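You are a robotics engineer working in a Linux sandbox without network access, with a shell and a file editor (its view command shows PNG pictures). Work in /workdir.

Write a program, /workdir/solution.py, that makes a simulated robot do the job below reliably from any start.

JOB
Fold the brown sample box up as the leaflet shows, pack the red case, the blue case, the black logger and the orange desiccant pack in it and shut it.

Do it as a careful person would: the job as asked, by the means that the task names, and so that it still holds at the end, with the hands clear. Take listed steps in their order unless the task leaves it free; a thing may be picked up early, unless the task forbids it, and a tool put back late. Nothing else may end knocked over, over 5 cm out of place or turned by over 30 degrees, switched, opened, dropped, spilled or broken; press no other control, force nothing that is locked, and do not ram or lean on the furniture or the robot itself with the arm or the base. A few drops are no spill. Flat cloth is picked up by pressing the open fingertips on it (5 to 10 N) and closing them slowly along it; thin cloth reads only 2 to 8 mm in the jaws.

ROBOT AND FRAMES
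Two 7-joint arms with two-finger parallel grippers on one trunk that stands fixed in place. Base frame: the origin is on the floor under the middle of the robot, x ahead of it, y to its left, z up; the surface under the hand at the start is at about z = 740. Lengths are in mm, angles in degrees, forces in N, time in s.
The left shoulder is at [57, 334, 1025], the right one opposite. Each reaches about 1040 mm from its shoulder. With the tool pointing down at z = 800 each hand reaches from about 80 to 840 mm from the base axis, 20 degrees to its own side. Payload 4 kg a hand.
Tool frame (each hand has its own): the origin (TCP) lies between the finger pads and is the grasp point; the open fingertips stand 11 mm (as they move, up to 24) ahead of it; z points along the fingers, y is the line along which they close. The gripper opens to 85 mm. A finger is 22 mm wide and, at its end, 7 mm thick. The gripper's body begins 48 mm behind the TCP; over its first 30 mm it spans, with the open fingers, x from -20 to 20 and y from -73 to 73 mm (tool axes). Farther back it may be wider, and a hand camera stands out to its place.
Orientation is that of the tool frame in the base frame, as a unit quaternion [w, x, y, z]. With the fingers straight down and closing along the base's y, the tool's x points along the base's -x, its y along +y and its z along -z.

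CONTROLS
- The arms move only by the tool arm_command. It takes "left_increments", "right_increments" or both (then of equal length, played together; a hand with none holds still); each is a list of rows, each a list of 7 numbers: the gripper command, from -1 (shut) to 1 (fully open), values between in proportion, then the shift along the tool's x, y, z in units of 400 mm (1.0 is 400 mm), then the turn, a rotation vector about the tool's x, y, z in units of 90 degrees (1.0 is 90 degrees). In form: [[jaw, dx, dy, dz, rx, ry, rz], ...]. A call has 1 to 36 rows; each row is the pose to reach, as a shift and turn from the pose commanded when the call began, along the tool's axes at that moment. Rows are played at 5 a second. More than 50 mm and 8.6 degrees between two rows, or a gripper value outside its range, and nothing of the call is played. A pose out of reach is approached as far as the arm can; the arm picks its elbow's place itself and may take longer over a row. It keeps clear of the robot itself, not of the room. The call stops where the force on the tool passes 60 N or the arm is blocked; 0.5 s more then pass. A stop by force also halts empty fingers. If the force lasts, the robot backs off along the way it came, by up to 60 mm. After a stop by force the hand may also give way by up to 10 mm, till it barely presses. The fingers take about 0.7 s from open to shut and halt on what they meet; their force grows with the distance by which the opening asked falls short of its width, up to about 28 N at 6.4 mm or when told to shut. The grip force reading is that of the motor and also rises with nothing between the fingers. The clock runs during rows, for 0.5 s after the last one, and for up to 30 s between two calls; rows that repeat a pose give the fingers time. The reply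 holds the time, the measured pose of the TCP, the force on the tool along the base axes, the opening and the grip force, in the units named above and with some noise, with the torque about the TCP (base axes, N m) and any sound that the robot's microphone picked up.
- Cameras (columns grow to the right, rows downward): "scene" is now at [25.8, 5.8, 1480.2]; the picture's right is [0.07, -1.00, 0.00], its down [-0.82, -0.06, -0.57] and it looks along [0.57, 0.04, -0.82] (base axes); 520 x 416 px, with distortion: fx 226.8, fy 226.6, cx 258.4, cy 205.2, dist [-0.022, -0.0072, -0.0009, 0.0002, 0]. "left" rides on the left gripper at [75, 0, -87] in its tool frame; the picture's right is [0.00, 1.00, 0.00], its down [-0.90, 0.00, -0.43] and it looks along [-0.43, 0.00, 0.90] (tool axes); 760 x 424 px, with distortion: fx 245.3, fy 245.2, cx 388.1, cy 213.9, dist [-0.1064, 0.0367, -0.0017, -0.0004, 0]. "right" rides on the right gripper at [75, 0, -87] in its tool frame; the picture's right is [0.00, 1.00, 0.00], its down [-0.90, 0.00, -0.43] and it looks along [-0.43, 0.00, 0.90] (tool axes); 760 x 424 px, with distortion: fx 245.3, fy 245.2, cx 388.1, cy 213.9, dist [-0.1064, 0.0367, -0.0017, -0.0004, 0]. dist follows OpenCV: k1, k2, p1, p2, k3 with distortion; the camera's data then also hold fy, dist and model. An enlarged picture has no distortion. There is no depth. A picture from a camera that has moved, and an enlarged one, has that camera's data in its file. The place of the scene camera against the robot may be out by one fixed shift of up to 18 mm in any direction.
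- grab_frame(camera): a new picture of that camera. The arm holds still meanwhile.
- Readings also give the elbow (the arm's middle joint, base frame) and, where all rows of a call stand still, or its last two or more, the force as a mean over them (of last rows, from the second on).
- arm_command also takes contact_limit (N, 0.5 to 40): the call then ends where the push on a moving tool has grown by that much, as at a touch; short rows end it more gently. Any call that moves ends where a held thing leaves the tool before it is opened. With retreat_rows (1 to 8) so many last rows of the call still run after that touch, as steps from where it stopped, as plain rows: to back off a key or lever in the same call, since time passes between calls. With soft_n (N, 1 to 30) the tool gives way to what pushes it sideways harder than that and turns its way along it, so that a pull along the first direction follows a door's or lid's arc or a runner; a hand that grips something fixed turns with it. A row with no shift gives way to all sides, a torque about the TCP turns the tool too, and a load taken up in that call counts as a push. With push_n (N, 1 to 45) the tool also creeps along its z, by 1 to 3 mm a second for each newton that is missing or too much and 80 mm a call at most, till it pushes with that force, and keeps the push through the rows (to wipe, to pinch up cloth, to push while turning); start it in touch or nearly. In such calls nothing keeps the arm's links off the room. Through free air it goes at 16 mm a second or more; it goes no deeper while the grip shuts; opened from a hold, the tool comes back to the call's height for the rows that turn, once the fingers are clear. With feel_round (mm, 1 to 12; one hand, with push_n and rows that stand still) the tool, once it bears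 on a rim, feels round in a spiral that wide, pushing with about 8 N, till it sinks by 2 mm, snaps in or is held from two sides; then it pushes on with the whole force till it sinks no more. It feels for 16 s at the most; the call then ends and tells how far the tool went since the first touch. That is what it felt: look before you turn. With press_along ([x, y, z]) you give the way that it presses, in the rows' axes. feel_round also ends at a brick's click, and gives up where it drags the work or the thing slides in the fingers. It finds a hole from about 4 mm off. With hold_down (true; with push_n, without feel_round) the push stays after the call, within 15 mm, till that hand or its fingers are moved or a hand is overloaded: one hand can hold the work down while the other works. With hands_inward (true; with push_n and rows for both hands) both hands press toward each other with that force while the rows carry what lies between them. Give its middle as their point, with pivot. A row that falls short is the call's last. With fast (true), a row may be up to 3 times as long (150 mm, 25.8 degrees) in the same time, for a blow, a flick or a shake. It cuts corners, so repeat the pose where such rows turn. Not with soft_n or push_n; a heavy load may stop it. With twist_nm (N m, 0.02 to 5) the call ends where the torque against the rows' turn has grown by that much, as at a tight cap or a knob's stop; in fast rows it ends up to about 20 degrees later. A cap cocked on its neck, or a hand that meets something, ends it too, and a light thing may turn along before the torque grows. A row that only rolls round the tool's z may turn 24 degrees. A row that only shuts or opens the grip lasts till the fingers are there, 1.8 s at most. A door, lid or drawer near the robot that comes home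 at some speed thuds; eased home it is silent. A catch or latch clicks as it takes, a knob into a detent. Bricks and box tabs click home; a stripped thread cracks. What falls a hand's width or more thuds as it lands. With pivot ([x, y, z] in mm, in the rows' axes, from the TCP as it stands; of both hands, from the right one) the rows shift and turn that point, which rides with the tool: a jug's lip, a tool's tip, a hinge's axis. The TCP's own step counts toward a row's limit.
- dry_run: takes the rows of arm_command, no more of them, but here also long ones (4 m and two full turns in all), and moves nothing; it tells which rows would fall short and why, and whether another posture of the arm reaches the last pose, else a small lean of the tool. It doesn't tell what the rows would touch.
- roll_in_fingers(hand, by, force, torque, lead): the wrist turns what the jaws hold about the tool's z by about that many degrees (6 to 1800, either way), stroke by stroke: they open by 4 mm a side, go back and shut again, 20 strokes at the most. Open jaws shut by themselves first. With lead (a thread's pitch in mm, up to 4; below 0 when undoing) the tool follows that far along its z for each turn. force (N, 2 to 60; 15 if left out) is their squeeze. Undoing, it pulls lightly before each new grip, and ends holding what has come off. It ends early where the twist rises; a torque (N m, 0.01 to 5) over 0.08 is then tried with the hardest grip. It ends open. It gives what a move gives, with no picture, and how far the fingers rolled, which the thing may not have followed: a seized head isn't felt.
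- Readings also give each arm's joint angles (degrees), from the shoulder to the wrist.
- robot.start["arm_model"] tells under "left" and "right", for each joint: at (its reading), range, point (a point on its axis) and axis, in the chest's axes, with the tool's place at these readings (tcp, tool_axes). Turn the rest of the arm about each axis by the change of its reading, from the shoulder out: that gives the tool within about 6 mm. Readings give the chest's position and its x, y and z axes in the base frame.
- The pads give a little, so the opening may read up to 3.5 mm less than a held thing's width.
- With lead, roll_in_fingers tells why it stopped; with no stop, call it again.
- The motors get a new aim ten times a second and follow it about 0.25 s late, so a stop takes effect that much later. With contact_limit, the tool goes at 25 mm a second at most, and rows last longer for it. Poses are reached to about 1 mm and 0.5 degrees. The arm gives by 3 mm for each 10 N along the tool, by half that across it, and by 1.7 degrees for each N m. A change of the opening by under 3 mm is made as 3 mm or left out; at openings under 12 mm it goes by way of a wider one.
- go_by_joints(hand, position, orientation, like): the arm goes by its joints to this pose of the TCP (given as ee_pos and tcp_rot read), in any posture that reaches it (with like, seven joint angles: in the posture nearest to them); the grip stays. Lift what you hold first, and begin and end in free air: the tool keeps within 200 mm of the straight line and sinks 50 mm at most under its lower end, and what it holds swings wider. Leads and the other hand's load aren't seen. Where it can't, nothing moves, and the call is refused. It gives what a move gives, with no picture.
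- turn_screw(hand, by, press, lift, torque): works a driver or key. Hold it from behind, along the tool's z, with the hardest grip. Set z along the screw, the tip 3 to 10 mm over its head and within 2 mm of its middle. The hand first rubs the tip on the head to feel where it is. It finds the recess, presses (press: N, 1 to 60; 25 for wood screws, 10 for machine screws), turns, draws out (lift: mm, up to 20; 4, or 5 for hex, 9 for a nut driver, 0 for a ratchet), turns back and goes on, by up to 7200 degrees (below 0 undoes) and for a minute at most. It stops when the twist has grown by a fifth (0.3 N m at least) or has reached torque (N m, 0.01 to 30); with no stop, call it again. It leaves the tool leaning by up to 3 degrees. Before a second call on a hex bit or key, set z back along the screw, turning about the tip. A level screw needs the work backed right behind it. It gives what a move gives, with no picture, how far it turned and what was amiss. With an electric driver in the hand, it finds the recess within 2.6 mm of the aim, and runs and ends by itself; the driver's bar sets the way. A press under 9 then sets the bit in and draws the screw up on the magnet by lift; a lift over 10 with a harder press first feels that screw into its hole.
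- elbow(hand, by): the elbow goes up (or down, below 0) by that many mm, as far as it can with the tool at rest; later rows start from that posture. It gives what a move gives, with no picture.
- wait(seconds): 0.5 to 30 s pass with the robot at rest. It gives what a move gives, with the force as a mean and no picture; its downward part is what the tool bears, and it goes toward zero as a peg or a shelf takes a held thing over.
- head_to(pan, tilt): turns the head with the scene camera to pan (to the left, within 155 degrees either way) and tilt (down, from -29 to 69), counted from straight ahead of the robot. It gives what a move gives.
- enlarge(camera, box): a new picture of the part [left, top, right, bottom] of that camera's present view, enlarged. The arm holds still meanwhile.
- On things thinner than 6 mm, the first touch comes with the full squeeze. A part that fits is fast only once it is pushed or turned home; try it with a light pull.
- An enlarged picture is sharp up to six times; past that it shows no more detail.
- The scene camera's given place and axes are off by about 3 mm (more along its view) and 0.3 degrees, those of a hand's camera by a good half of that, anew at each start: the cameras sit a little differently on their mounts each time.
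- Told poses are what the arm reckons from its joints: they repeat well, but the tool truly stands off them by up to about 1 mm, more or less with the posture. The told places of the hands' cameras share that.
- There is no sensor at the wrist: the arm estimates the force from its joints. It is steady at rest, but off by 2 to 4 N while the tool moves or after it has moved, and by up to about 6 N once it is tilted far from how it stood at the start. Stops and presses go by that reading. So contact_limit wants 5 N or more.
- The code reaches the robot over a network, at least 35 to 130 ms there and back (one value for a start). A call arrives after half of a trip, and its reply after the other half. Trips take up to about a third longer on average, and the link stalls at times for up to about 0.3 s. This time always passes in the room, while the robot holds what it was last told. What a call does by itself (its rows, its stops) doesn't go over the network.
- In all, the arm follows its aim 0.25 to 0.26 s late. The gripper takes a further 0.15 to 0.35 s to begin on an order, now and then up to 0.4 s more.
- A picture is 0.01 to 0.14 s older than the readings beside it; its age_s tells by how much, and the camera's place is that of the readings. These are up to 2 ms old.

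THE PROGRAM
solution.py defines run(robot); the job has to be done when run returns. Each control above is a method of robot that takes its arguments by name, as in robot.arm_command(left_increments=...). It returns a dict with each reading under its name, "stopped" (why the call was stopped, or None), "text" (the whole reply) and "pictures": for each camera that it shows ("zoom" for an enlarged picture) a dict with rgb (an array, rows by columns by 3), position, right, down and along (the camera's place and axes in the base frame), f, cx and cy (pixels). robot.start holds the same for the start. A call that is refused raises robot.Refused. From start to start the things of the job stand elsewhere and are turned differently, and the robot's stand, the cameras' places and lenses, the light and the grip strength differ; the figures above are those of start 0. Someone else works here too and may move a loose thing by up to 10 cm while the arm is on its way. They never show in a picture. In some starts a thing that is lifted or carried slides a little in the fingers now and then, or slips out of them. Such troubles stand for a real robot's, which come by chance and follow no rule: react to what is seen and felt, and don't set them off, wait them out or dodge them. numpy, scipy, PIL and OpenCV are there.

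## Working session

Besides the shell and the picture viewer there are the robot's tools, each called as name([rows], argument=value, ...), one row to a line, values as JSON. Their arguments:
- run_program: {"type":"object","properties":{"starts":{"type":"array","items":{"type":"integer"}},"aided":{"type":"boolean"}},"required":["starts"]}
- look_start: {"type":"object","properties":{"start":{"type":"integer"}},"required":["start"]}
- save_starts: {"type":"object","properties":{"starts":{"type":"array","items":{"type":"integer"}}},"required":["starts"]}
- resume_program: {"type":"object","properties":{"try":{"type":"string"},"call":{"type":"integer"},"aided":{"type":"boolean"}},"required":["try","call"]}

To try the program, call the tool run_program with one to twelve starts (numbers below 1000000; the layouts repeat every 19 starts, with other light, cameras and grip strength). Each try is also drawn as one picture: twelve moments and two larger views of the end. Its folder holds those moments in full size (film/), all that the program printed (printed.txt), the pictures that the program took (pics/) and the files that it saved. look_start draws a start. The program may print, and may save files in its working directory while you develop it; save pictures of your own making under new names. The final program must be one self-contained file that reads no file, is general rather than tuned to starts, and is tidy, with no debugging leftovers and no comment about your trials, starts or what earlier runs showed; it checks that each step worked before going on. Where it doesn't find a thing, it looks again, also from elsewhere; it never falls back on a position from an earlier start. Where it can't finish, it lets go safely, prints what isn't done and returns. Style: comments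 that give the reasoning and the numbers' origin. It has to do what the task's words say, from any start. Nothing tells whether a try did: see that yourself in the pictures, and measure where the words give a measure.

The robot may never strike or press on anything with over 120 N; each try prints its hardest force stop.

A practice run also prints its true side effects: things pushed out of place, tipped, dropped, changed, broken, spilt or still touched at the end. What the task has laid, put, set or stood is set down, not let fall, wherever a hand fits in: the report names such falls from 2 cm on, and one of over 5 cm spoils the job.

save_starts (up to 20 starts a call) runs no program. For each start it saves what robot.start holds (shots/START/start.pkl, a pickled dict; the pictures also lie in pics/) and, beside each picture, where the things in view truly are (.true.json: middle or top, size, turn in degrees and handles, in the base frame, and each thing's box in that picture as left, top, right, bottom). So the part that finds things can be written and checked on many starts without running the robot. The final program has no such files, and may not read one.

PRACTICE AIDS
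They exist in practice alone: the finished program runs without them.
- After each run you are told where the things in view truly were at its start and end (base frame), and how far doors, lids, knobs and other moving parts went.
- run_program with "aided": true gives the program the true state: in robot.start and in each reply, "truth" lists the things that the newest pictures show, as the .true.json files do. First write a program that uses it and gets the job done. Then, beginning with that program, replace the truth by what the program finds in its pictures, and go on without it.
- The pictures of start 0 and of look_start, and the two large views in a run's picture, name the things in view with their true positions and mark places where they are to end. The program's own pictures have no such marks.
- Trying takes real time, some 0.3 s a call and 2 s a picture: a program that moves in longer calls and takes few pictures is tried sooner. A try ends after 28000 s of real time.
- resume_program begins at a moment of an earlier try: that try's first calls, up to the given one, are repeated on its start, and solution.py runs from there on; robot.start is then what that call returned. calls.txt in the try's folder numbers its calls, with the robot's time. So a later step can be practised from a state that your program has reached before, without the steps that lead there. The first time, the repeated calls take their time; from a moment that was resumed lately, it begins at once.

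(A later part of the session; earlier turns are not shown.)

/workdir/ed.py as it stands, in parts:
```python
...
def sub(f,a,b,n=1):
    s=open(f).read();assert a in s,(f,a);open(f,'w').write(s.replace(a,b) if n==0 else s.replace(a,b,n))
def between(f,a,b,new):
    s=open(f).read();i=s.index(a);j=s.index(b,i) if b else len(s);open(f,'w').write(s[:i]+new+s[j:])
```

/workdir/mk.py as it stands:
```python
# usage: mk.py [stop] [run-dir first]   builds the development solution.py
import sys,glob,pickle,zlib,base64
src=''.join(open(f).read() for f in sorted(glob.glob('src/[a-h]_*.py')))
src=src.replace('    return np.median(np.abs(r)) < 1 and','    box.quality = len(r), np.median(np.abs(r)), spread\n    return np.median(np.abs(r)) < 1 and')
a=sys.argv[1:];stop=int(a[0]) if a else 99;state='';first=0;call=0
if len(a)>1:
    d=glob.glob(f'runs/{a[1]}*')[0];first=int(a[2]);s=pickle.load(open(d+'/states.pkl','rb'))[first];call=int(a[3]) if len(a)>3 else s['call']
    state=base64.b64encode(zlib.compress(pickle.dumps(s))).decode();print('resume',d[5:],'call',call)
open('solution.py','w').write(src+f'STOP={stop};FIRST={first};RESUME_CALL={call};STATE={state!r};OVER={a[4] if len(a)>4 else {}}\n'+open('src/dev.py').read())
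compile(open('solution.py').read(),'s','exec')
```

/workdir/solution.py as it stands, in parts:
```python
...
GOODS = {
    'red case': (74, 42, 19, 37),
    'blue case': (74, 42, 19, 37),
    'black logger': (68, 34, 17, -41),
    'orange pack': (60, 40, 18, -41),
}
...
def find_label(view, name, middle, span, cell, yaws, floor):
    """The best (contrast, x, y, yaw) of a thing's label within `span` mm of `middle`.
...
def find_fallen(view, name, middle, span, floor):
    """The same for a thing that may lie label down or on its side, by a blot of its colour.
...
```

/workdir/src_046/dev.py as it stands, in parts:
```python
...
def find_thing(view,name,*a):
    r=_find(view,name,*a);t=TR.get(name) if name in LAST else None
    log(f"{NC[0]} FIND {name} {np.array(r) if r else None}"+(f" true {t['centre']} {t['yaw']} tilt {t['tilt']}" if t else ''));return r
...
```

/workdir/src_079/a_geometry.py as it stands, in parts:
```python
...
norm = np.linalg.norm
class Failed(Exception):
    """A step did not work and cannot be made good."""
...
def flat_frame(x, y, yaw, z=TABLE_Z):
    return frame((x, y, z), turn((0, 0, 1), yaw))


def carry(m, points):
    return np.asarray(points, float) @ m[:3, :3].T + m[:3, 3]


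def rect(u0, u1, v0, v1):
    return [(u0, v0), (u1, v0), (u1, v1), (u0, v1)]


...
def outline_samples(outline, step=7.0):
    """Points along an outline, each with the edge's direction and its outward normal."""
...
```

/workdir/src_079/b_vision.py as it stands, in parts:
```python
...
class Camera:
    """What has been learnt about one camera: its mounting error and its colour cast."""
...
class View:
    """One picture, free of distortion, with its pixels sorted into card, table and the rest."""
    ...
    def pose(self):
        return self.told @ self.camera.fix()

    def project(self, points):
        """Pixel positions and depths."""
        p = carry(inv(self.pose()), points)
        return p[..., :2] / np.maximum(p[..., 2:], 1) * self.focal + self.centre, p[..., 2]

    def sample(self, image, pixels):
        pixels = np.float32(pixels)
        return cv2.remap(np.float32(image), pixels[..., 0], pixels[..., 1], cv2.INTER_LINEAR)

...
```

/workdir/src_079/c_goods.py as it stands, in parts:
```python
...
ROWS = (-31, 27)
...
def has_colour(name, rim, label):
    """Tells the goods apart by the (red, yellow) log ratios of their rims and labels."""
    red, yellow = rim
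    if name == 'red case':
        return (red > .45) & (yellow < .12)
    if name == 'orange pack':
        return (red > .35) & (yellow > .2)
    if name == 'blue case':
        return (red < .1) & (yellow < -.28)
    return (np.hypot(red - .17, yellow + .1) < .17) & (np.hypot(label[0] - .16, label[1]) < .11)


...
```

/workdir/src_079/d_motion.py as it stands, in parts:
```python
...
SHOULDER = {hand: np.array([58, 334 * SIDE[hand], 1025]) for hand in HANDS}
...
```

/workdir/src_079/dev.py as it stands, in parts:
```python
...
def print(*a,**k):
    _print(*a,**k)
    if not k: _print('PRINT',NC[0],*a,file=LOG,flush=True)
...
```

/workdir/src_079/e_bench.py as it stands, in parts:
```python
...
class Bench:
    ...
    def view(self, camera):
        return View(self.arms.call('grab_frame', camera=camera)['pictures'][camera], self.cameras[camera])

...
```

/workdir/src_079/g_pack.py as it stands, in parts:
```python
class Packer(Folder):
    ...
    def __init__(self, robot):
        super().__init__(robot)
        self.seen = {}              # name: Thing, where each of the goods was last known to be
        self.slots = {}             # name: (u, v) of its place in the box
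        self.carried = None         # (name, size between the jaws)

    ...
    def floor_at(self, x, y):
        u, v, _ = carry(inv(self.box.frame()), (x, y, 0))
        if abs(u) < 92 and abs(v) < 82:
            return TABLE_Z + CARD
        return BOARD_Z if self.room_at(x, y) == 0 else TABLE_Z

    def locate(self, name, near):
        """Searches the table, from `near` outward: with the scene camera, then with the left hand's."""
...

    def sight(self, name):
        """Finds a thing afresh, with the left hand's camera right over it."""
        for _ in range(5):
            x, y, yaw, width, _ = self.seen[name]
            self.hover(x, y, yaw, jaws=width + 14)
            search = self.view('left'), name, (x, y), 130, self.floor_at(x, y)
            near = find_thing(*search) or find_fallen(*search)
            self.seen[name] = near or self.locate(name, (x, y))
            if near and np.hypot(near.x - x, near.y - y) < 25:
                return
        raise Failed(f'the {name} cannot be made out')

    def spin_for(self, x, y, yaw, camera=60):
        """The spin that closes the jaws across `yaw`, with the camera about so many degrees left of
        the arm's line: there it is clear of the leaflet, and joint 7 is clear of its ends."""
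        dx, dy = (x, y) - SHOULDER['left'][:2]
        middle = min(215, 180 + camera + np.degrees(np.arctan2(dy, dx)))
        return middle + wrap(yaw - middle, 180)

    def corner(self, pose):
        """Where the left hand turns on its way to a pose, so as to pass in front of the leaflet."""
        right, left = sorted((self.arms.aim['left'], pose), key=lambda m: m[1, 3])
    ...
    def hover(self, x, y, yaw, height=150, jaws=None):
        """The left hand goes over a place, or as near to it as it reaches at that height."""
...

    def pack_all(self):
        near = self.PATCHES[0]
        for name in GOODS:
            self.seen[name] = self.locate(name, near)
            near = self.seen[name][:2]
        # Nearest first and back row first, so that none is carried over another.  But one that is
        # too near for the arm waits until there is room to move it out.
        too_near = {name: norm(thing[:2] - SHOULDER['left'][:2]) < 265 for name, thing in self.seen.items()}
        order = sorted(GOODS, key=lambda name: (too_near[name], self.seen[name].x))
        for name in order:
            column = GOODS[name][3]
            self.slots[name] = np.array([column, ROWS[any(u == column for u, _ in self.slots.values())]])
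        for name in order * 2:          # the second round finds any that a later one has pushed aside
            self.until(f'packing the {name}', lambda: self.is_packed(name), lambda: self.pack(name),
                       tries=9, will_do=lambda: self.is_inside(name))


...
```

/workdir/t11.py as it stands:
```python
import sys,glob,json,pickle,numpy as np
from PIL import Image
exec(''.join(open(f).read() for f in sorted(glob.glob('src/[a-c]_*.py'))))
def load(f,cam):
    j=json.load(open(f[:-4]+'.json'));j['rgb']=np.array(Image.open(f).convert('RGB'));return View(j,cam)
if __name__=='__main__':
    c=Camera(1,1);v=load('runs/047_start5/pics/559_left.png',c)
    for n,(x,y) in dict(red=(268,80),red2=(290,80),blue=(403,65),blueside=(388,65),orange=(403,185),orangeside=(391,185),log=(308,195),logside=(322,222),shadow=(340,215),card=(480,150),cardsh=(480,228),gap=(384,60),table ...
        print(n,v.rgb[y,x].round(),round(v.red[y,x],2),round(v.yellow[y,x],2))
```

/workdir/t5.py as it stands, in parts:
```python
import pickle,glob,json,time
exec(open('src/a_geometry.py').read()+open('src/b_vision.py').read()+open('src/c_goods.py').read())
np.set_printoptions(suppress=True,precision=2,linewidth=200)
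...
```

```bash
cd /workdir && python3 - <<'E'
import cv2,numpy as np
d='runs/079_start1905/pics/'
ims=[cv2.imread(d+n+'_left.png')[40:340,180:600] for n in('444','463','483','505','512','661')]
ims=[cv2.resize(i,None,fx=1.3,fy=1.3,interpolation=cv2.INTER_CUBIC) for i in ims]
cv2.imwrite('v/a.png',np.vstack([np.hstack(ims[:3]),np.hstack(ims[3:])]))
E
cat runs/079_start1905/pics/505_left.json; cat t12.py | head -40
```

```text
{"position": [419.8, 31.7, 977.2], "right": [0.9944, 0.1053, 0.0012], "down": [0.0946, -0.8973, 0.4311], "along": [0.0464, -0.4286, -0.9024], "f": 245.3, "cx": 388.1, "cy": 213.9, "fy": 245.2, "dist": [-0.1064, 0.0367, -0.0017, -0.0004, 0], "model": "radial", "age_s": 0.032}from t11 import *
import re
from multiprocessing import Pool
def one(run):
    L=[l for l in open(run+'/log.txt') if (' FIND ' in l and 'true' in l) or 'MOVED' in l]
    T={}
    for l in L:
        m=re.search(r'FIND (?:thing |fallen )?(\w+ \w+) .* true \[(.*?)\] (\S+)',l) or re.search(r'MOVED \d+ (\w+ \w+) .*-> \[(.*?)\] (\S+)',l)
        if m: T.setdefault(m[1],set()).add((*eval(m[2]),float(m[3])))
    out=[]
    for kind in('left','zoom'):
        P=sorted(glob.glob(run+f'/pics/*_{kind}.png'));c=Camera(1,1);load(P[0] if kind=='left' else (glob.glob(run+'/pics/*_scene.png')+P)[0],c)
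        for f in P[-(9 if '046' in run else 16):]:
            v=load(f,c);m=v.pose();mid=(m[:3,3]+m[:3,2]*(746-m[2,3])/m[2,2])[:2]
            for n in GOODS:
                s,x,y,yaw=find_label(v,n,mid,130 if kind=='left' else 205,2,range(0,180,10),744)
                if s>.2:
                    s2,x,y,yaw=find_label(v,n,(x,y),5,.5,yaw+np.arange(-8,9),744)
                    e=min([np.hypot(t[0]-x,t[1]-y) for t in T.get(n,[])]+[999])
                    l,w,h,_=GOODS[n];F=flat_frame(x,y,yaw,744+h)
                    def ring(d):
                        p=outline_samples(rect(-l/2-d,l/2+d,-w/2-d,w/2+d),2)[:,:2];return v.sample(np.log(v.rgb.min(2)+6),v.project(carry(F,np.c_[p,0*p[:,0]]))[0][None])[0]
                    rim,lab,o=ring(-3),ring(-9),ring(9)
                    out.append((kind,n,e<14,s2,np.percentile(lab,20)-np.percentile(rim,80),np.median(o)-np.median(rim),f))
    return out
R=sum(Pool(6).map(one,sorted(glob.glob('runs/046_*'))+glob.glob('runs/049*')),[])
for k in('left','zoom'):
  for n in GOODS:
    for ok in(True,False):
        a=np.array([r[3:6] for r in R if r[:3]==(k,n,ok)])
        if len(a): print(k,n,ok,len(a),'score',np.percentile(a[:,0],[0,10,50,100]).round(2),'sep',np.percentile(a[:,1],[0,10,50,90,100]).round(2),'out',np.percentile(a[:,2],[0,10,50,100]).round(2))
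```

View /workdir/v/a.png

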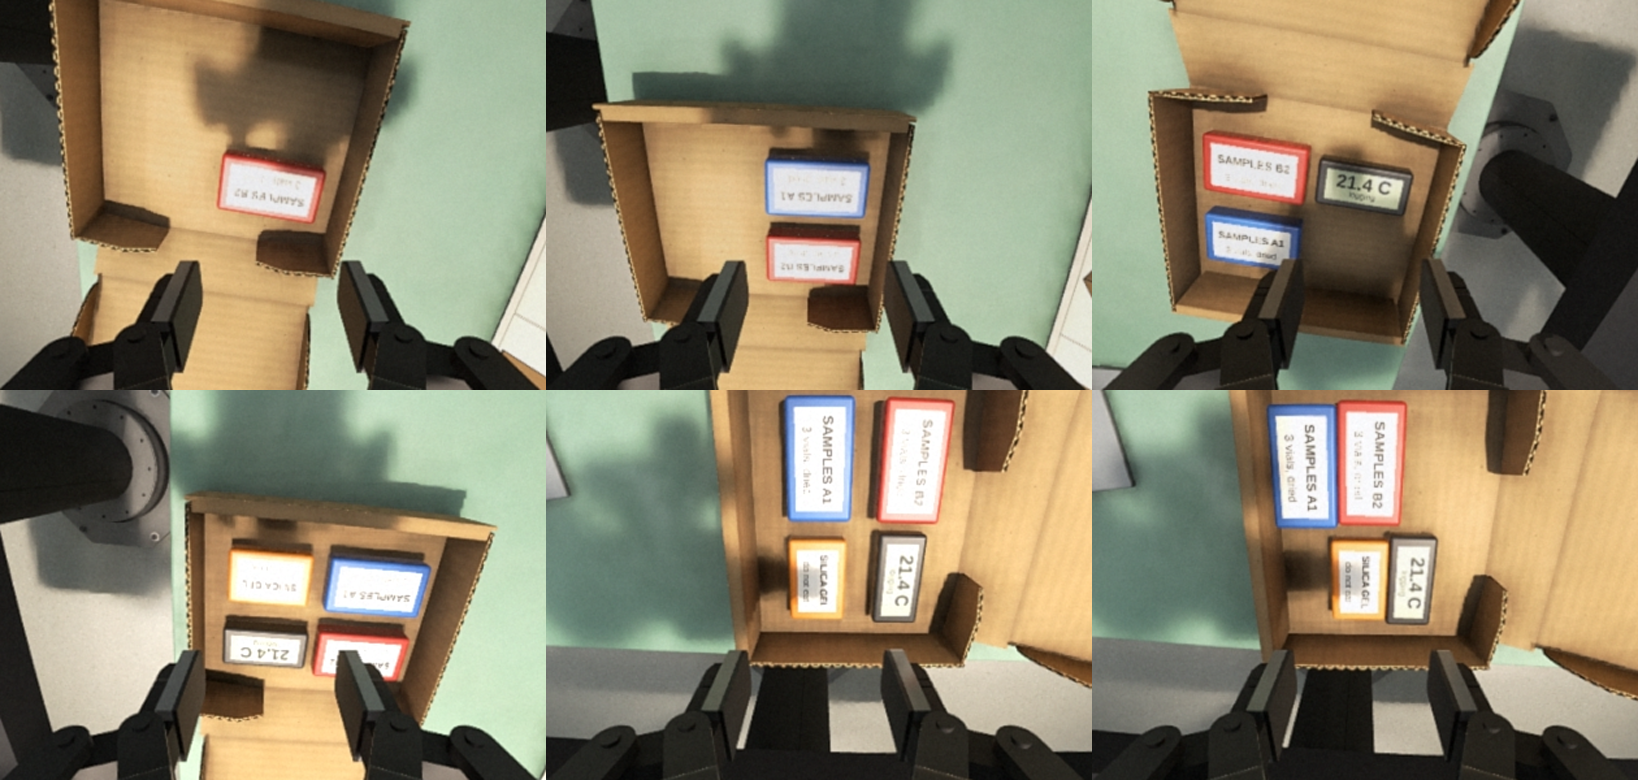

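```bash
cd /workdir && cat t11.py | head -30; cat > t13.py <<'E'
import glob,json,sys,numpy as np,cv2
exec(''.join(open(f).read() for f in sorted(glob.glob('src/[a-c]_*.py'))))
np.set_printoptions(precision=2,suppress=True,linewidth=200)
def load(f,c):
    p=json.load(open(f[:-4]+'.json'));p['rgb']=cv2.imread(f)[...,::-1];return View(p,c)
if __name__=='__main__':
    d='runs/079_start1905/pics/'
    cl=Camera(1,1);cs=Camera(1,1)
    L=sorted(glob.glob(d+'*_left.png'));S=sorted(glob.glob(d+'*_scene.png'))
    load(L[1],cl);load(S[1],cs);print(cl.green,cs.green)
    for n in('488_left','505_left','508_zoom','512_left','516_zoom','520_left','661_left'):
        v=load(d+n+'.png',cl if 'left' in n else cs);name='orange pack'
        mid=(425,-15) if n!='488_left' else (721,226)
        s,x,y,yaw=find_label(v,name,mid,130,2,range(0,180,10),743)
        print(n,np.array([s,x,y,yaw]),np.array(find_label(v,name,(x,y),5,.5,yaw+np.arange(-8,9),743)),find_thing(v,name,mid,130,743),find_fallen(v,name,mid,130,743))
        if n!='488_left':
          for ins in(3,9):
            ring=outline_samples(rect(-30+ins,30-ins,-20+ins,20-ins),2)
            pts=carry(flat_frame(425,-15,3,761),ring[None,:,:3]*(1,1,0));px=v.project(pts)[0]
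            print('   ',ins,np.median(v.sample(v.rgb,px)[0],0),*[np.percentile(v.sample(i,px),[20,50,80]) for i in(v.light,v.red,v.yellow)])
E
python3 t13.py
```

```text
import sys,glob,json,pickle,numpy as np
from PIL import Image
exec(''.join(open(f).read() for f in sorted(glob.glob('src/[a-c]_*.py'))))
def load(f,cam):
    j=json.load(open(f[:-4]+'.json'));j['rgb']=np.array(Image.open(f).convert('RGB'));return View(j,cam)
if __name__=='__main__':
    c=Camera(1,1);v=load('runs/047_start5/pics/559_left.png',c)
    for n,(x,y) in dict(red=(268,80),red2=(290,80),blue=(403,65),blueside=(388,65),orange=(403,185),orangeside=(391,185),log=(308,195),logside=(322,222),shadow=(340,215),card=(480,150),cardsh=(480,228),gap=(384,60),table=(200,190),board=(130,60),finger=(322,270)).items():
        print(n,v.rgb[y,x].round(),round(v.red[y,x],2),round(v.yellow[y,x],2))
(np.float32(-0.14385939), np.float32(0.15330315)) (np.float32(-0.121896744), np.float32(0.1613841))
488_left [  0.54 721.   226.   100.  ] [  0.69 721.   226.    96.  ] Thing(x=np.float64(721.0), y=np.float64(226.0), yaw=np.int64(96), width=40, height=18) None
505_left [  0.23 412.48 -45.32 120.  ] [  0.24 413.86 -45.66 121.  ] None None
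    3 [162.84 118.55  79.54] [4.21 4.45 5.55] [0.14 0.35 0.41] [-0.15  0.16  0.22]
    9 [161.39 116.18  79.24] [3.65 4.45 5.19] [0.24 0.4  0.43] [0.11 0.21 0.23]
508_zoom [  0.36 419.   -45.     0.  ] [  0.34 422.82 -46.55  -8.  ] None Thing(x=424.0745849609375, y=-33.12047576904297, yaw=31.75948143005371, width=40, height=18)
    3 [169.65 125.18  79.54] [4.3  4.45 5.13] [0.26 0.4  0.43] [0.09 0.25 0.31]
    9 [157.11 115.36  74.66] [3.67 4.39 4.43] [0.4  0.41 0.64] [0.24 0.25 0.74]
512_left [  0.28 409.47 -42.11  10.  ] [  0.25 408.48 -43.98  17.  ] None None
    3 [170.23 137.96  87.35] [3.97 4.54 5.11] [0.17 0.42 0.49] [-0.1   0.25  0.31]
    9 [171.94 106.25  62.64] [3.66 4.22 4.59] [0.41 0.45 0.58] [0.22 0.27 0.43]
516_zoom [  0.37 419.   -45.     0.  ] [  0.33 423.32 -46.62  -8.  ] None None
    3 [169.61 126.09  80.25] [4.28 4.46 5.11] [0.27 0.4  0.43] [0.1  0.24 0.3 ]
    9 [157.57 115.44  74.94] [3.68 4.39 4.43] [0.4  0.4  0.64] [0.24 0.25 0.76]
520_left [  0.27 409.47 -42.11  10.  ] [  0.26 408.48 -43.98  17.  ] None None
    3 [172.09 136.28  88.69] [3.97 4.55 5.12] [0.18 0.42 0.48] [-0.09  0.24  0.29]
    9 [168.24 104.56  58.92] [3.76 4.17 4.58] [0.41 0.43 0.59] [0.22 0.27 0.42]
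661_left [  0.33 403.    11.     0.  ] [  0.3  404.98  11.28   8.  ] None None
    3 [216.51 173.25 102.52] [4.4  4.69 5.32] [0.17 0.39 0.41] [-0.12  0.21  0.31]
    9 [221.55 206.49 197.57] [3.68 5.32 5.5 ] [0.15 0.18 0.49] [-0.13 -0.07  0.34]
```

```bash
cd /workdir && sed -i 's/mid=(425,-15)/mid=(425,-83)/; s/flat_frame(425,-15,3,761)/flat_frame(425,-83,2,761)/' t13.py && python3 t13.py; python3 - <<'E'
import cv2,numpy as np
d='/workdir/runs/079_start1905/pics/'
ims=[cv2.resize(cv2.imread(d+n+'.png'),(520,416)) for n in('508_zoom','516_zoom','664_zoom')]
cv2.imwrite('/workdir/v/a.png',np.hstack(ims))
E
```

```text
(np.float32(-0.14385939), np.float32(0.15330315)) (np.float32(-0.121896744), np.float32(0.1613841))
488_left [  0.54 721.   226.   100.  ] [  0.69 721.   226.    96.  ] Thing(x=np.float64(721.0), y=np.float64(226.0), yaw=np.int64(96), width=40, height=18) None
505_left [  0.23 439.36 -43.53  70.  ] [  0.23 439.14 -43.98  63.  ] None None
    3 [219.57 178.79 125.91] [4.74 4.88 5.45] [0.15 0.34 0.39] [-0.12  0.12  0.23]
    9 [140.78 110.18  76.89] [4.2  4.4  5.52] [0.15 0.32 0.41] [-0.12  0.08  0.22]
508_zoom [  0.36 419.   -45.     0.  ] [  0.34 422.82 -46.55  -8.  ] None Thing(x=424.0745849609375, y=-33.12047576904297, yaw=31.75948143005371, width=40, height=18)
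    3 [202.8  147.26  83.12] [4.33 4.49 5.23] [0.13 0.36 0.46] [-0.01  0.21  0.5 ]
    9 [136.8  126.88  92.16] [4.49 4.58 4.67] [0.16 0.37 0.4 ] [-0.03  0.22  0.24]
512_left [  0.29 409.83 -43.03  10.  ] [  0.25 408.54 -43.94  17.  ] None None
    3 [204.07 159.4  107.67] [4.68 4.73 5.38] [0.15 0.37 0.4 ] [-0.1   0.17  0.23]
    9 [218.49 173.43 115.82] [4.69 4.8  5.48] [0.15 0.37 0.4 ] [-0.09  0.16  0.22]
516_zoom [  0.37 419.   -45.     0.  ] [  0.33 423.32 -46.62  -8.  ] None None
    3 [201.33 145.1   83.57] [4.3  4.49 5.24] [0.13 0.36 0.46] [-0.01  0.2   0.5 ]
    9 [138.19 130.2   91.46] [4.5  4.58 4.68] [0.16 0.37 0.4 ] [-0.03  0.22  0.24]
520_left [  0.27 409.83 -43.03  10.  ] [  0.26 408.54 -43.94  17.  ] None None
    3 [203.74 159.04 108.62] [4.68 4.74 5.4 ] [0.15 0.37 0.4 ] [-0.11  0.17  0.23]
    9 [215.77 170.89 114.2 ] [4.68 4.79 5.48] [0.15 0.37 0.39] [-0.08  0.17  0.23]
661_left [  0.33 403.    11.     0.  ] [  0.3  404.98  11.28   8.  ] None None
    3 [213.15 188.04 134.67] [4.64 4.95 5.37] [0.15 0.32 0.37] [-0.09  0.19  0.22]
    9 [226.12 188.61 128.36] [4.72 4.9  5.44] [0.16 0.33 0.36] [-0.1   0.21  0.23]
```

View /workdir/v/a.png

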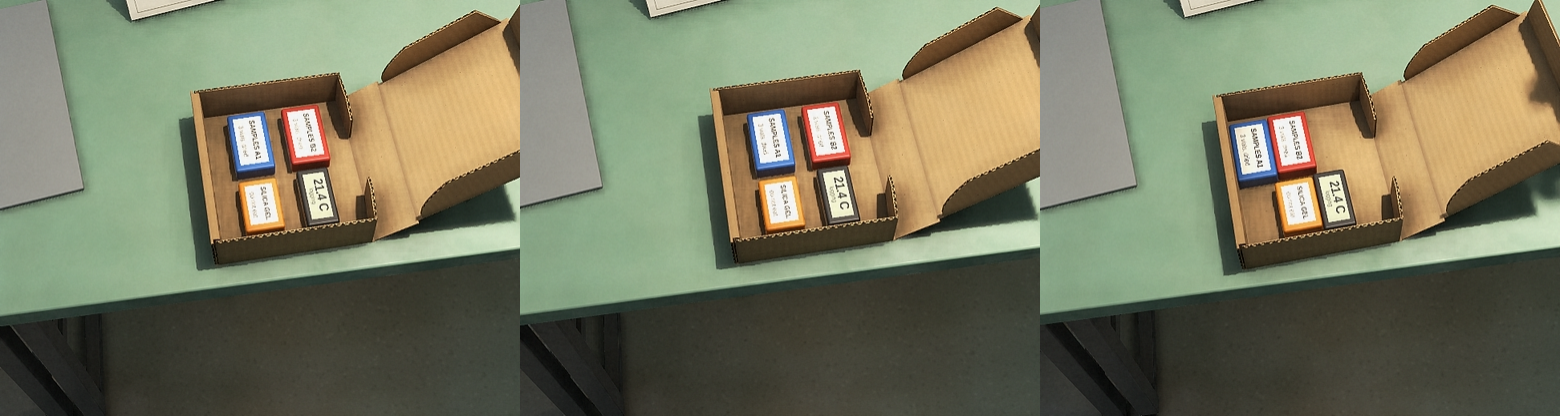

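```bash
cd /workdir && cat > t14.py <<'E'
from t13 import *
import t13
d='runs/079_start1905/pics/'
cl=Camera(1,1);cs=Camera(1,1)
L=sorted(glob.glob(d+'*_left.png'));S=sorted(glob.glob(d+'*_scene.png'))
load(L[1],cl);load(S[1],cs)
out=[]
for n in('505_left','508_zoom','512_left','661_left'):
    v=load(d+n+'.png',cl if 'left' in n else cs)
    st=np.arange(-110,110,.5);pl=np.stack(np.meshgrid(466-st,-50-st,[761],indexing='ij'),-1)[:,:,0]
    px=v.project(pl)[0];im=v.sample(v.rgb,px)
    out.append(np.vstack([im[...,::-1],np.dstack([(v.sample(v.light,px)-3.5)*120]*3),np.dstack([v.sample(v.red,px)*0,v.sample(v.yellow,px)*200+60,v.sample(v.red,px)*200+60])]).clip(0,255))
cv2.imwrite('v/a.png',np.hstack(out).astype(np.uint8))
E
python3 t14.py
```

```text
(no output)
```

View /workdir/v/a.png

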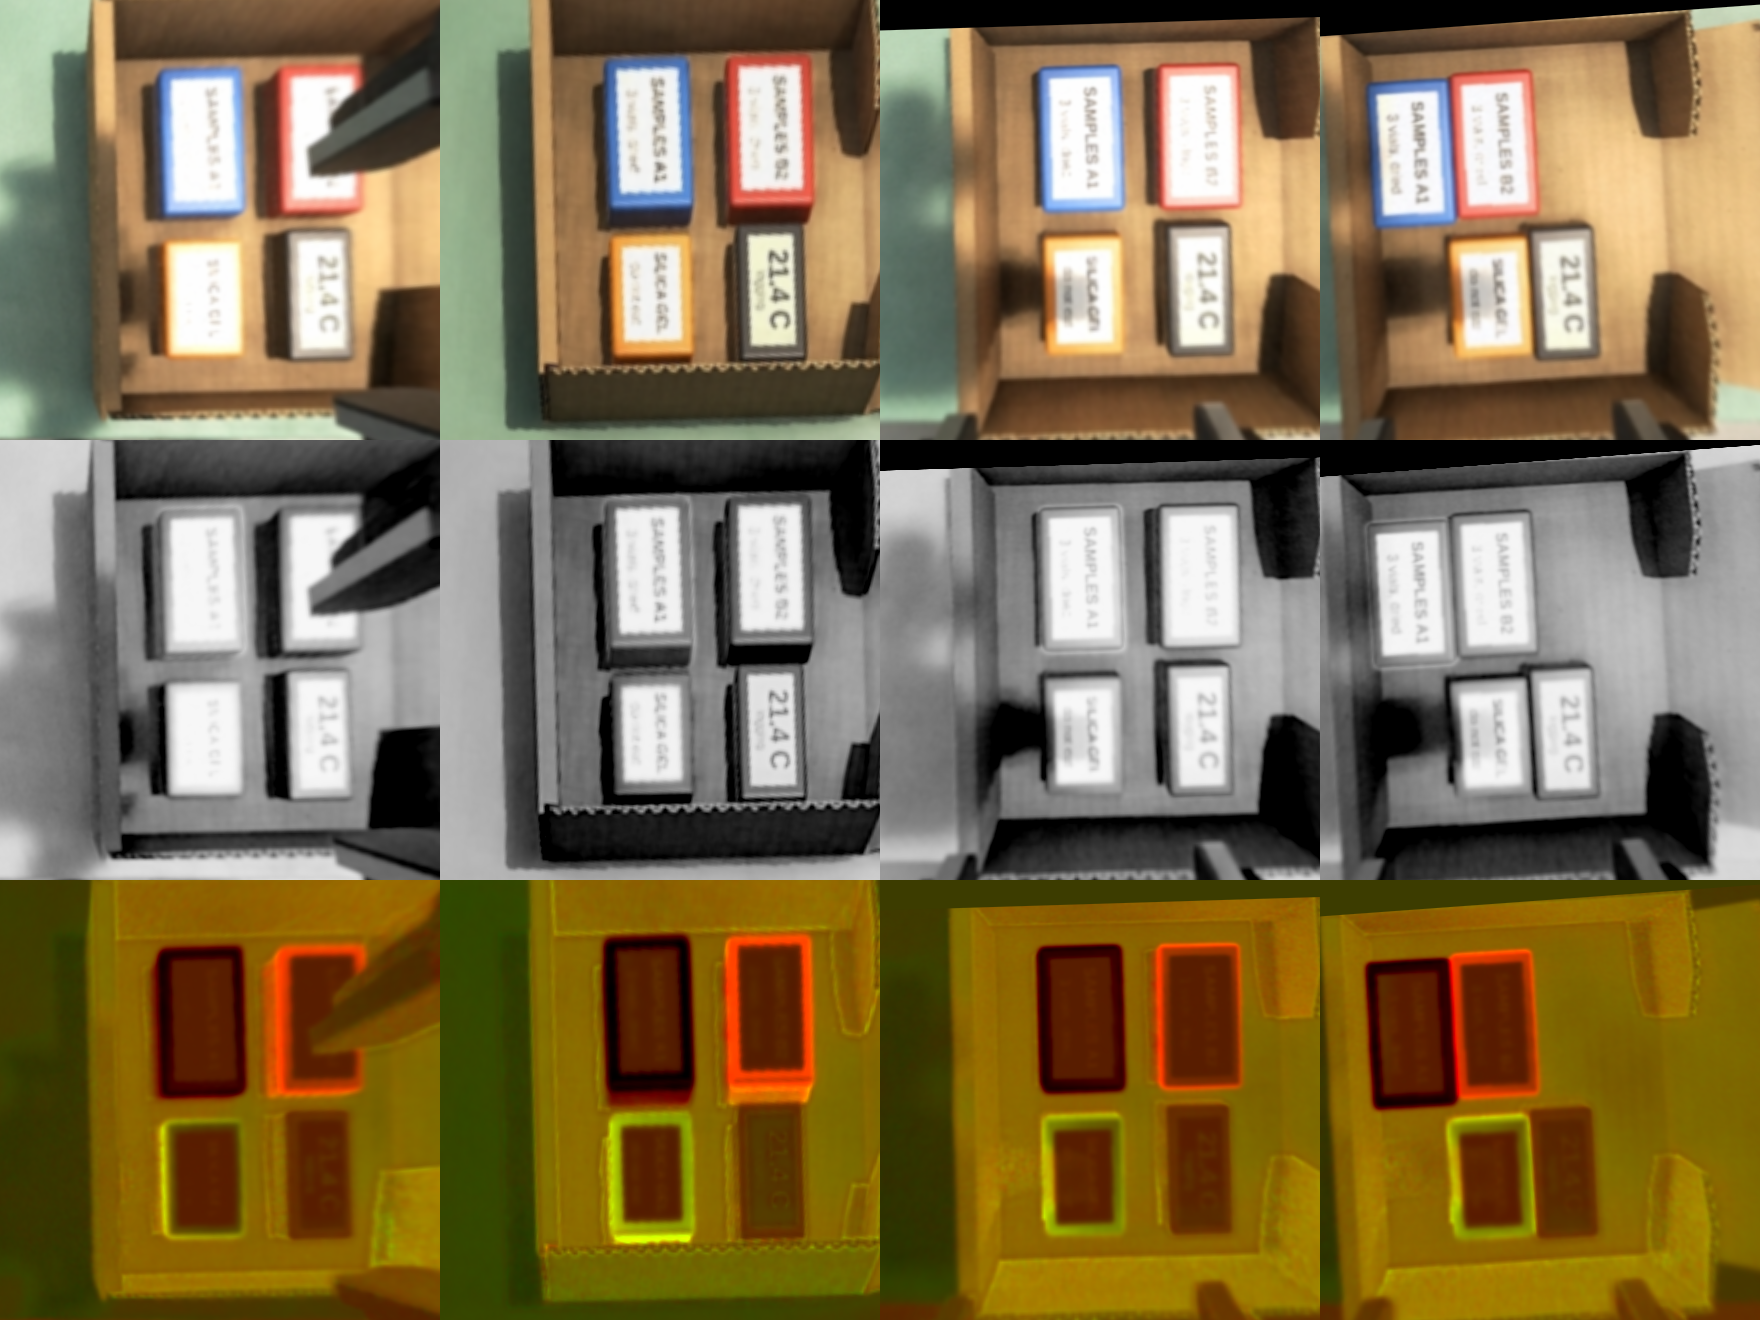

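```bash
cd /workdir && cat > t14.py <<'E'
from t13 import *
d='runs/079_start1905/pics/'
cl=Camera(1,1);cs=Camera(1,1)
L=sorted(glob.glob(d+'*_left.png'));S=sorted(glob.glob(d+'*_scene.png'))
load(L[1],cl);load(S[1],cs)
for n,mid in(('505_left',(427,-41.5)),('508_zoom',(430,-46)),('512_left',(428.5,-41))):
    v=load(d+n+'.png',cl if 'left' in n else cs)
    print(n,np.array(find_label(v,'orange pack',mid,4,.5,np.arange(-8,9),743)),np.array(find_label(v,'orange pack',mid,4,2,np.arange(-8,9),743)))
    for ins in(1,3,5,7,9,11):
        ring=outline_samples(rect(-30+ins,30-ins,-20+ins,20-ins),2)
        pts=carry(flat_frame(*mid,0,761),ring[None,:,:3]*(1,1,0));px=v.project(pts)[0]
        print('   ',ins,np.median(v.sample(v.rgb,px)[0],0),*[np.percentile(v.sample(i,px),[20,50,80]) for i in(v.light,v.red,v.yellow)])
E
python3 t14.py
```

```text
505_left [  0.   398.06 -79.9    8.  ] [  0.   398.06 -79.9    8.  ]
    1 [228.58 165.2   91.23] [4.04 4.57 5.03] [0.28 0.45 0.61] [0.21 0.39 0.58]
    3 [253.22 231.12 168.39] [4.9  5.16 5.38] [0.16 0.23 0.36] [0.02 0.15 0.27]
    5 [254.69 253.63 217.33] [5.3  5.41 5.52] [0.14 0.15 0.2 ] [-0.11 -0.    0.06]
    7 [254.66 254.27 242.4 ] [5.48 5.51 5.56] [0.14 0.14 0.15] [-0.15 -0.11 -0.08]
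    9 [254.61 254.42 253.72] [5.56 5.56 5.56] [0.14 0.14 0.15] [-0.15 -0.15 -0.15]
    11 [254.21 253.84 253.28] [5.55 5.56 5.56] [0.14 0.15 0.15] [-0.15 -0.15 -0.15]
508_zoom [  0.79 429.48 -45.52   2.  ] [  0.   401.06 -84.4    8.  ]
    1 [219.38 144.85  70.43] [4.04 4.34 4.47] [0.44 0.46 0.59] [0.47 0.52 0.73]
    3 [241.35 175.77  87.89] [4.39 4.54 4.62] [0.38 0.42 0.49] [0.48 0.51 0.59]
    5 [237.07 190.88 121.04] [4.69 4.84 4.99] [0.29 0.33 0.36] [0.2  0.28 0.4 ]
    7 [248.72 237.14 214.1 ] [5.26 5.39 5.45] [0.15 0.17 0.21] [-0.1  -0.06  0.02]
    9 [244.45 242.86 237.56] [5.46 5.5  5.51] [0.12 0.13 0.14] [-0.15 -0.14 -0.13]
    11 [241.44 240.87 238.51] [5.37 5.5  5.51] [0.12 0.12 0.14] [-0.15 -0.15 -0.12]
512_left [  0.57 427.52 -41.53   2.  ] [  0.   399.56 -79.4    8.  ]
    1 [226.11 163.39  84.37] [3.94 4.5  4.88] [0.33 0.47 0.6 ] [0.33 0.47 0.6 ]
    3 [252.84 207.82 118.92] [4.27 4.83 5.1 ] [0.24 0.34 0.55] [0.21 0.39 0.57]
    5 [252.07 217.64 142.27] [4.57 5.   5.32] [0.19 0.29 0.47] [0.03 0.25 0.36]
    7 [253.51 244.18 214.26] [5.11 5.39 5.54] [0.15 0.18 0.29] [-0.13 -0.02  0.04]
    9 [254.65 253.81 250.83] [5.49 5.55 5.56] [0.14 0.15 0.16] [-0.15 -0.14 -0.1 ]
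    11 [251.55 251.   250.21] [5.27 5.55 5.56] [0.14 0.15 0.16] [-0.15 -0.15 -0.12]
```

```bash
cd /workdir && nproc && cat > t15.py <<'E'
# colour and contrast of the goods in the packing pictures, without the colour gate
from t13 import *
import t13,pickle
from multiprocessing import Pool
cv2.setNumThreads(1)
t13.has_colour=lambda n,rim,lab:((rim[0]-lab[0]>.1)&(rim[1]-lab[1]<.7*(rim[0]-lab[0])) if n=='red case' else (rim[1]-lab[1]>.1)&(rim[1]-lab[1]>rim[0]-lab[0]) if n=='orange pack' else (rim[1]-lab[1]<-.1)&(rim[0]-lab[0]<-.05) if n=='blue case' else np.hypot(rim[0]-.17,rim[1]+.1)<.22)
def one(run):
    out=[];cl=Camera(1,1);L=sorted(glob.glob(run+'/pics/*_left.png'))
    if len(L)<40:return out
    load(L[1],cl)
    for f in L[-26:]:
        j=json.load(open(f[:-4]+'.json'))
        if abs(j['position'][2]-977)>4 or j['along'][2]>-.88: continue
        v=load(f,cl);m=v.pose();mid=(m[:3,3]+m[:3,2]*(760-m[2,3])/m[2,2])[:2]
        for n in GOODS:
            fl=744.5;s,x,y,yaw=find_label(v,n,mid,100,2,range(0,180,10),fl)
            if s<.12: continue
            s2,x,y,yaw=find_label(v,n,(x,y),5,.5,yaw+np.arange(-8,9),fl)
            l,w,h,_=GOODS[n];F=flat_frame(x,y,yaw,fl+h)
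            def ring(d,im):
                p=outline_samples(rect(-l/2+d,l/2-d,-w/2+d,w/2-d),2)[:,:2];return v.sample(im,v.project(carry(F,np.c_[p,0*p[:,0]]))[0][None])[0]
            out.append((f,n,x,y,yaw,s,s2,np.percentile(ring(9,v.light),20)-np.percentile(ring(3,v.light),80),*[ring(d,i).mean() for d in(4.2,8.4) for i in(v.red,v.yellow)]))
    return out
if __name__=='__main__':
    R=sum(Pool(6).map(one,sorted(glob.glob('runs/071_*')+glob.glob('runs/079_*')+glob.glob('runs/06[0-9]_*')),1),[]);pickle.dump(R,open('/tmp/R.pkl','wb'));print(len(R))
E
time python3 t15.py
```

```text
2
1469
real	2m8.628s
user	4m12.604s
sys	0m2.256s
```

```bash
cd /workdir && cat > t16.py <<'E'
import pickle,numpy as np,cv2
R=pickle.load(open('/tmp/R.pkl','rb'))
names=['red case','blue case','black logger','orange pack'];col={'red case':(0,0,255),'blue case':(255,80,0),'black logger':(0,0,0),'orange pack':(0,150,255)}
im=np.full((520,1560,3),255,np.uint8)
for r in R:
    s,s2,sep,rr,ry,lr,ly=r[5:];ok=s2>.3 and sep>.15
    cv2.circle(im,(int(s2*300),int(350-sep*250)),2,col[r[1]],-1)
    cv2.circle(im,(int(750+rr*250),int(260-ry*250)),2,col[r[1]],-1 if ok else 1) if ok else None
    cv2.circle(im,(int(1270+rr*250),int(260-ry*250)),2,col[r[1]],1) if not ok else None
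for x in(750,1270): cv2.line(im,(x,0),(x,520),(150,)*3);cv2.line(im,(x-200,260),(x+250,260),(150,)*3);cv2.line(im,(x+int(.35*250),0),(x+int(.35*250),210),(0,150,255));cv2.line(im,(x+int(.45*250),230),(x+int(.45*250),400),(0,0,255))
cv2.line(im,(90,0),(90,520),(150,)*3);cv2.line(im,(0,312),(500,312),(150,)*3)
cv2.imwrite('v/a.png',im)
for n in names:
    a=np.array([r[5:] for r in R if r[1]==n]);ok=(a[:,1]>.3)&(a[:,2]>.15)
    print(n,ok.sum(),(~ok).sum());print(np.percentile(a[ok],[0,1,5,50,95,99,100],axis=0).round(2))
E
python3 t16.py
```

```text
red case 216 123
[[ 0.37  0.45  0.29  0.33 -0.09  0.16 -0.16]
 [ 0.49  0.47  0.46  0.58 -0.08  0.18 -0.16]
 [ 0.54  0.53  0.53  0.68 -0.07  0.21 -0.14]
 [ 0.82  0.81  0.79  0.84 -0.05  0.26 -0.1 ]
 [ 1.04  1.05  1.09  0.99 -0.03  0.31 -0.05]
 [ 1.1   1.13  1.14  1.04 -0.01  0.32 -0.04]
 [ 1.17  1.17  1.14  1.09  0.02  0.43 -0.02]]
blue case 233 83
[[ 0.36  0.37  0.21 -0.25 -0.63  0.13 -0.24]
 [ 0.44  0.43  0.3  -0.2  -0.62  0.14 -0.2 ]
 [ 0.53  0.5   0.48 -0.17 -0.59  0.17 -0.17]
 [ 0.83  0.84  0.76 -0.07 -0.52  0.22 -0.12]
 [ 1.04  1.05  1.11  0.05 -0.39  0.25 -0.08]
 [ 1.13  1.14  1.18  0.08 -0.32  0.27 -0.04]
 [ 1.16  1.17  1.21  0.1  -0.29  0.29 -0.03]]
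black logger 267 198
[[ 0.31  0.34  0.16  0.16 -0.12  0.11 -0.13]
 [ 0.37  0.4   0.19  0.17 -0.12  0.13 -0.12]
 [ 0.43  0.46  0.27  0.18 -0.11  0.14 -0.09]
 [ 0.64  0.73  0.53  0.22 -0.08  0.18 -0.  ]
 [ 0.83  0.96  0.85  0.25 -0.05  0.22  0.03]
 [ 0.92  1.    0.9   0.25 -0.05  0.24  0.03]
 [ 0.97  1.03  0.93  0.26 -0.03  0.25  0.04]]
orange pack 249 100
[[ 0.31  0.4   0.22  0.3   0.06  0.15 -0.15]
 [ 0.4   0.44  0.3   0.34  0.18  0.16 -0.12]
 [ 0.48  0.58  0.43  0.37  0.29  0.17 -0.12]
 [ 0.75  0.92  0.88  0.61  0.48  0.25 -0.08]
 [ 0.98  1.13  1.24  0.69  0.63  0.3  -0.02]
 [ 1.04  1.19  1.29  0.7   0.69  0.31  0.  ]
 [ 1.06  1.23  1.31  0.71  0.73  0.32  0.03]]
```

View /workdir/v/a.png

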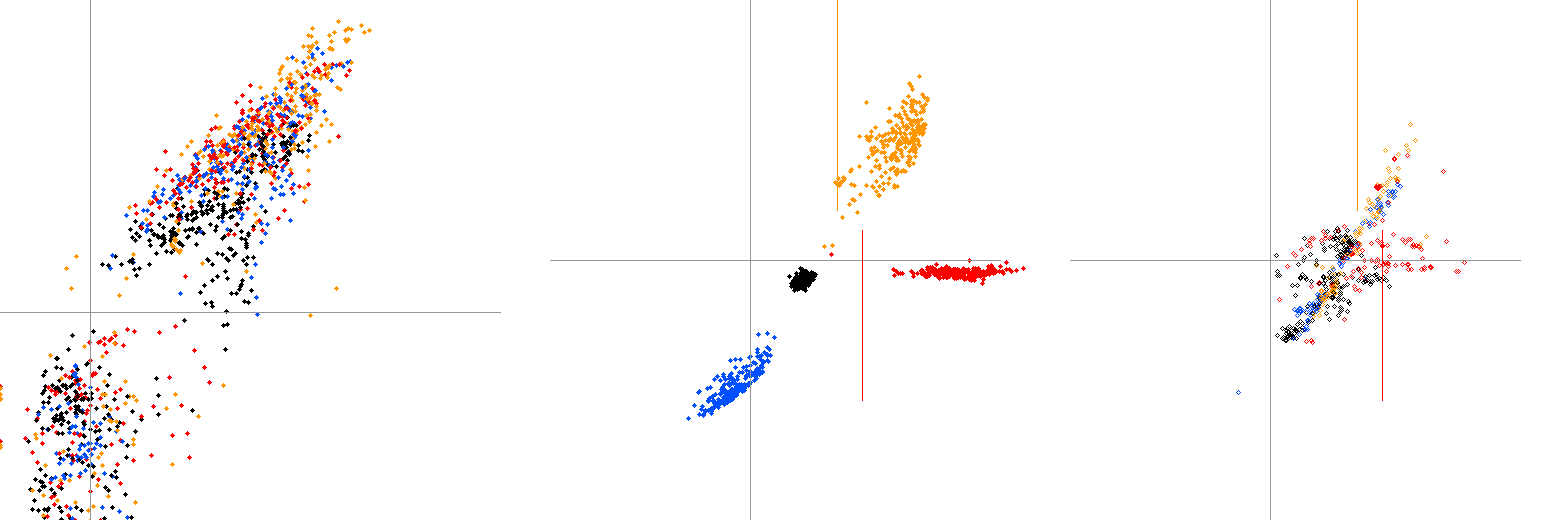

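```bash
cd /workdir && cat > /tmp/e.py <<'E'
import sys;sys.path.insert(0,'/workdir')
from ed import *
sub('c_goods.py','''    """Tells the goods apart by the (red, yellow) log ratios of their rims and labels."""
''','''    """Tells the goods apart by the (red, yellow) log ratios of their rims and labels.

    The rims lie about (0.85, -0.05), (0.6, 0.5), (-0.07, -0.5) and (0.2, -0.1), in the order
    below; glare bleaches them by more than half toward white, at (0.15, -0.15).
    """
''')
sub('c_goods.py',"return (red > .35) & (yellow > .2)","return (red > .25) & (yellow > .14)")
sub('c_goods.py',"return (red < .1) & (yellow < -.28)","return (red < .12) & (yellow < -.25)")
between('g_pack.py',"    def sight(self, name):","    def spin_for(",'''    def sight(self, name):
        """Finds a thing afresh, with the left hand's camera right over it.

        Where glare blinds that camera, two searches from farther off that agree will do.
        """
        searched = False
        for _ in range(5):
            x, y, yaw, width, _ = self.seen[name]
            self.hover(x, y, yaw, jaws=width + 14)
            search = self.view('left'), name, (x, y), 130, self.floor_at(x, y)
            near = find_thing(*search) or find_fallen(*search)
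            self.seen[name] = near or self.locate(name, (x, y))
            moved = norm(np.subtract(self.seen[name][:2], (x, y)))
            if near and moved < 25:
                return
            if searched and moved < 6:
                return self.hover(*self.seen[name][:3])
            searched = not near
        raise Failed(f'the {name} cannot be made out')

''')
between('g_pack.py',"    def pack_all(self):","        for name in order * 2:",'''    def plan(self):
        """Finds the goods and gives each its turn and its place in the box."""
        near = self.PATCHES[0]
        for name in GOODS:
            self.seen[name] = self.locate(name, near)
            near = self.seen[name][:2]
        # Nearest first and back row first, so that none is carried over another.  But one that is
        # too near for the arm waits until there is room to move it out.
        too_near = {name: norm(thing[:2] - SHOULDER['left'][:2]) < 265 for name, thing in self.seen.items()}
        for name in sorted(GOODS, key=lambda name: (too_near[name], self.seen[name].x)):
            column = GOODS[name][3]
            self.slots[name] = np.array([column, ROWS[any(u == column for u, _ in self.slots.values())]])

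    def pack_all(self):
        if not self.slots:
            self.plan()
''')
sub('g_pack.py',"for name in order * 2:          #","for name in [*self.slots] * 2:          #")
sub('g_pack.py',"# name: (u, v) of its place in the box","# name: (u, v) of its place in the box, in the order of packing")
E
python3 /tmp/e.py; sed -n '/def plan/,/^def steps/p' src/g_pack.py; python3 mk.py 3
```

```text
    def plan(self):
        """Finds the goods and gives each its turn and its place in the box."""
        near = self.PATCHES[0]
        for name in GOODS:
            self.seen[name] = self.locate(name, near)
            near = self.seen[name][:2]
        # Nearest first and back row first, so that none is carried over another.  But one that is
        # too near for the arm waits until there is room to move it out.
        too_near = {name: norm(thing[:2] - SHOULDER['left'][:2]) < 265 for name, thing in self.seen.items()}
        for name in sorted(GOODS, key=lambda name: (too_near[name], self.seen[name].x)):
            column = GOODS[name][3]
            self.slots[name] = np.array([column, ROWS[any(u == column for u, _ in self.slots.values())]])

    def pack_all(self):
        if not self.slots:
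            self.plan()
        for name in [*self.slots] * 2:          # the second round finds any that a later one has pushed aside
            self.until(f'packing the {name}', lambda: self.is_packed(name), lambda: self.pack(name),
                       tries=9, will_do=lambda: self.is_inside(name))


def steps(job):
```

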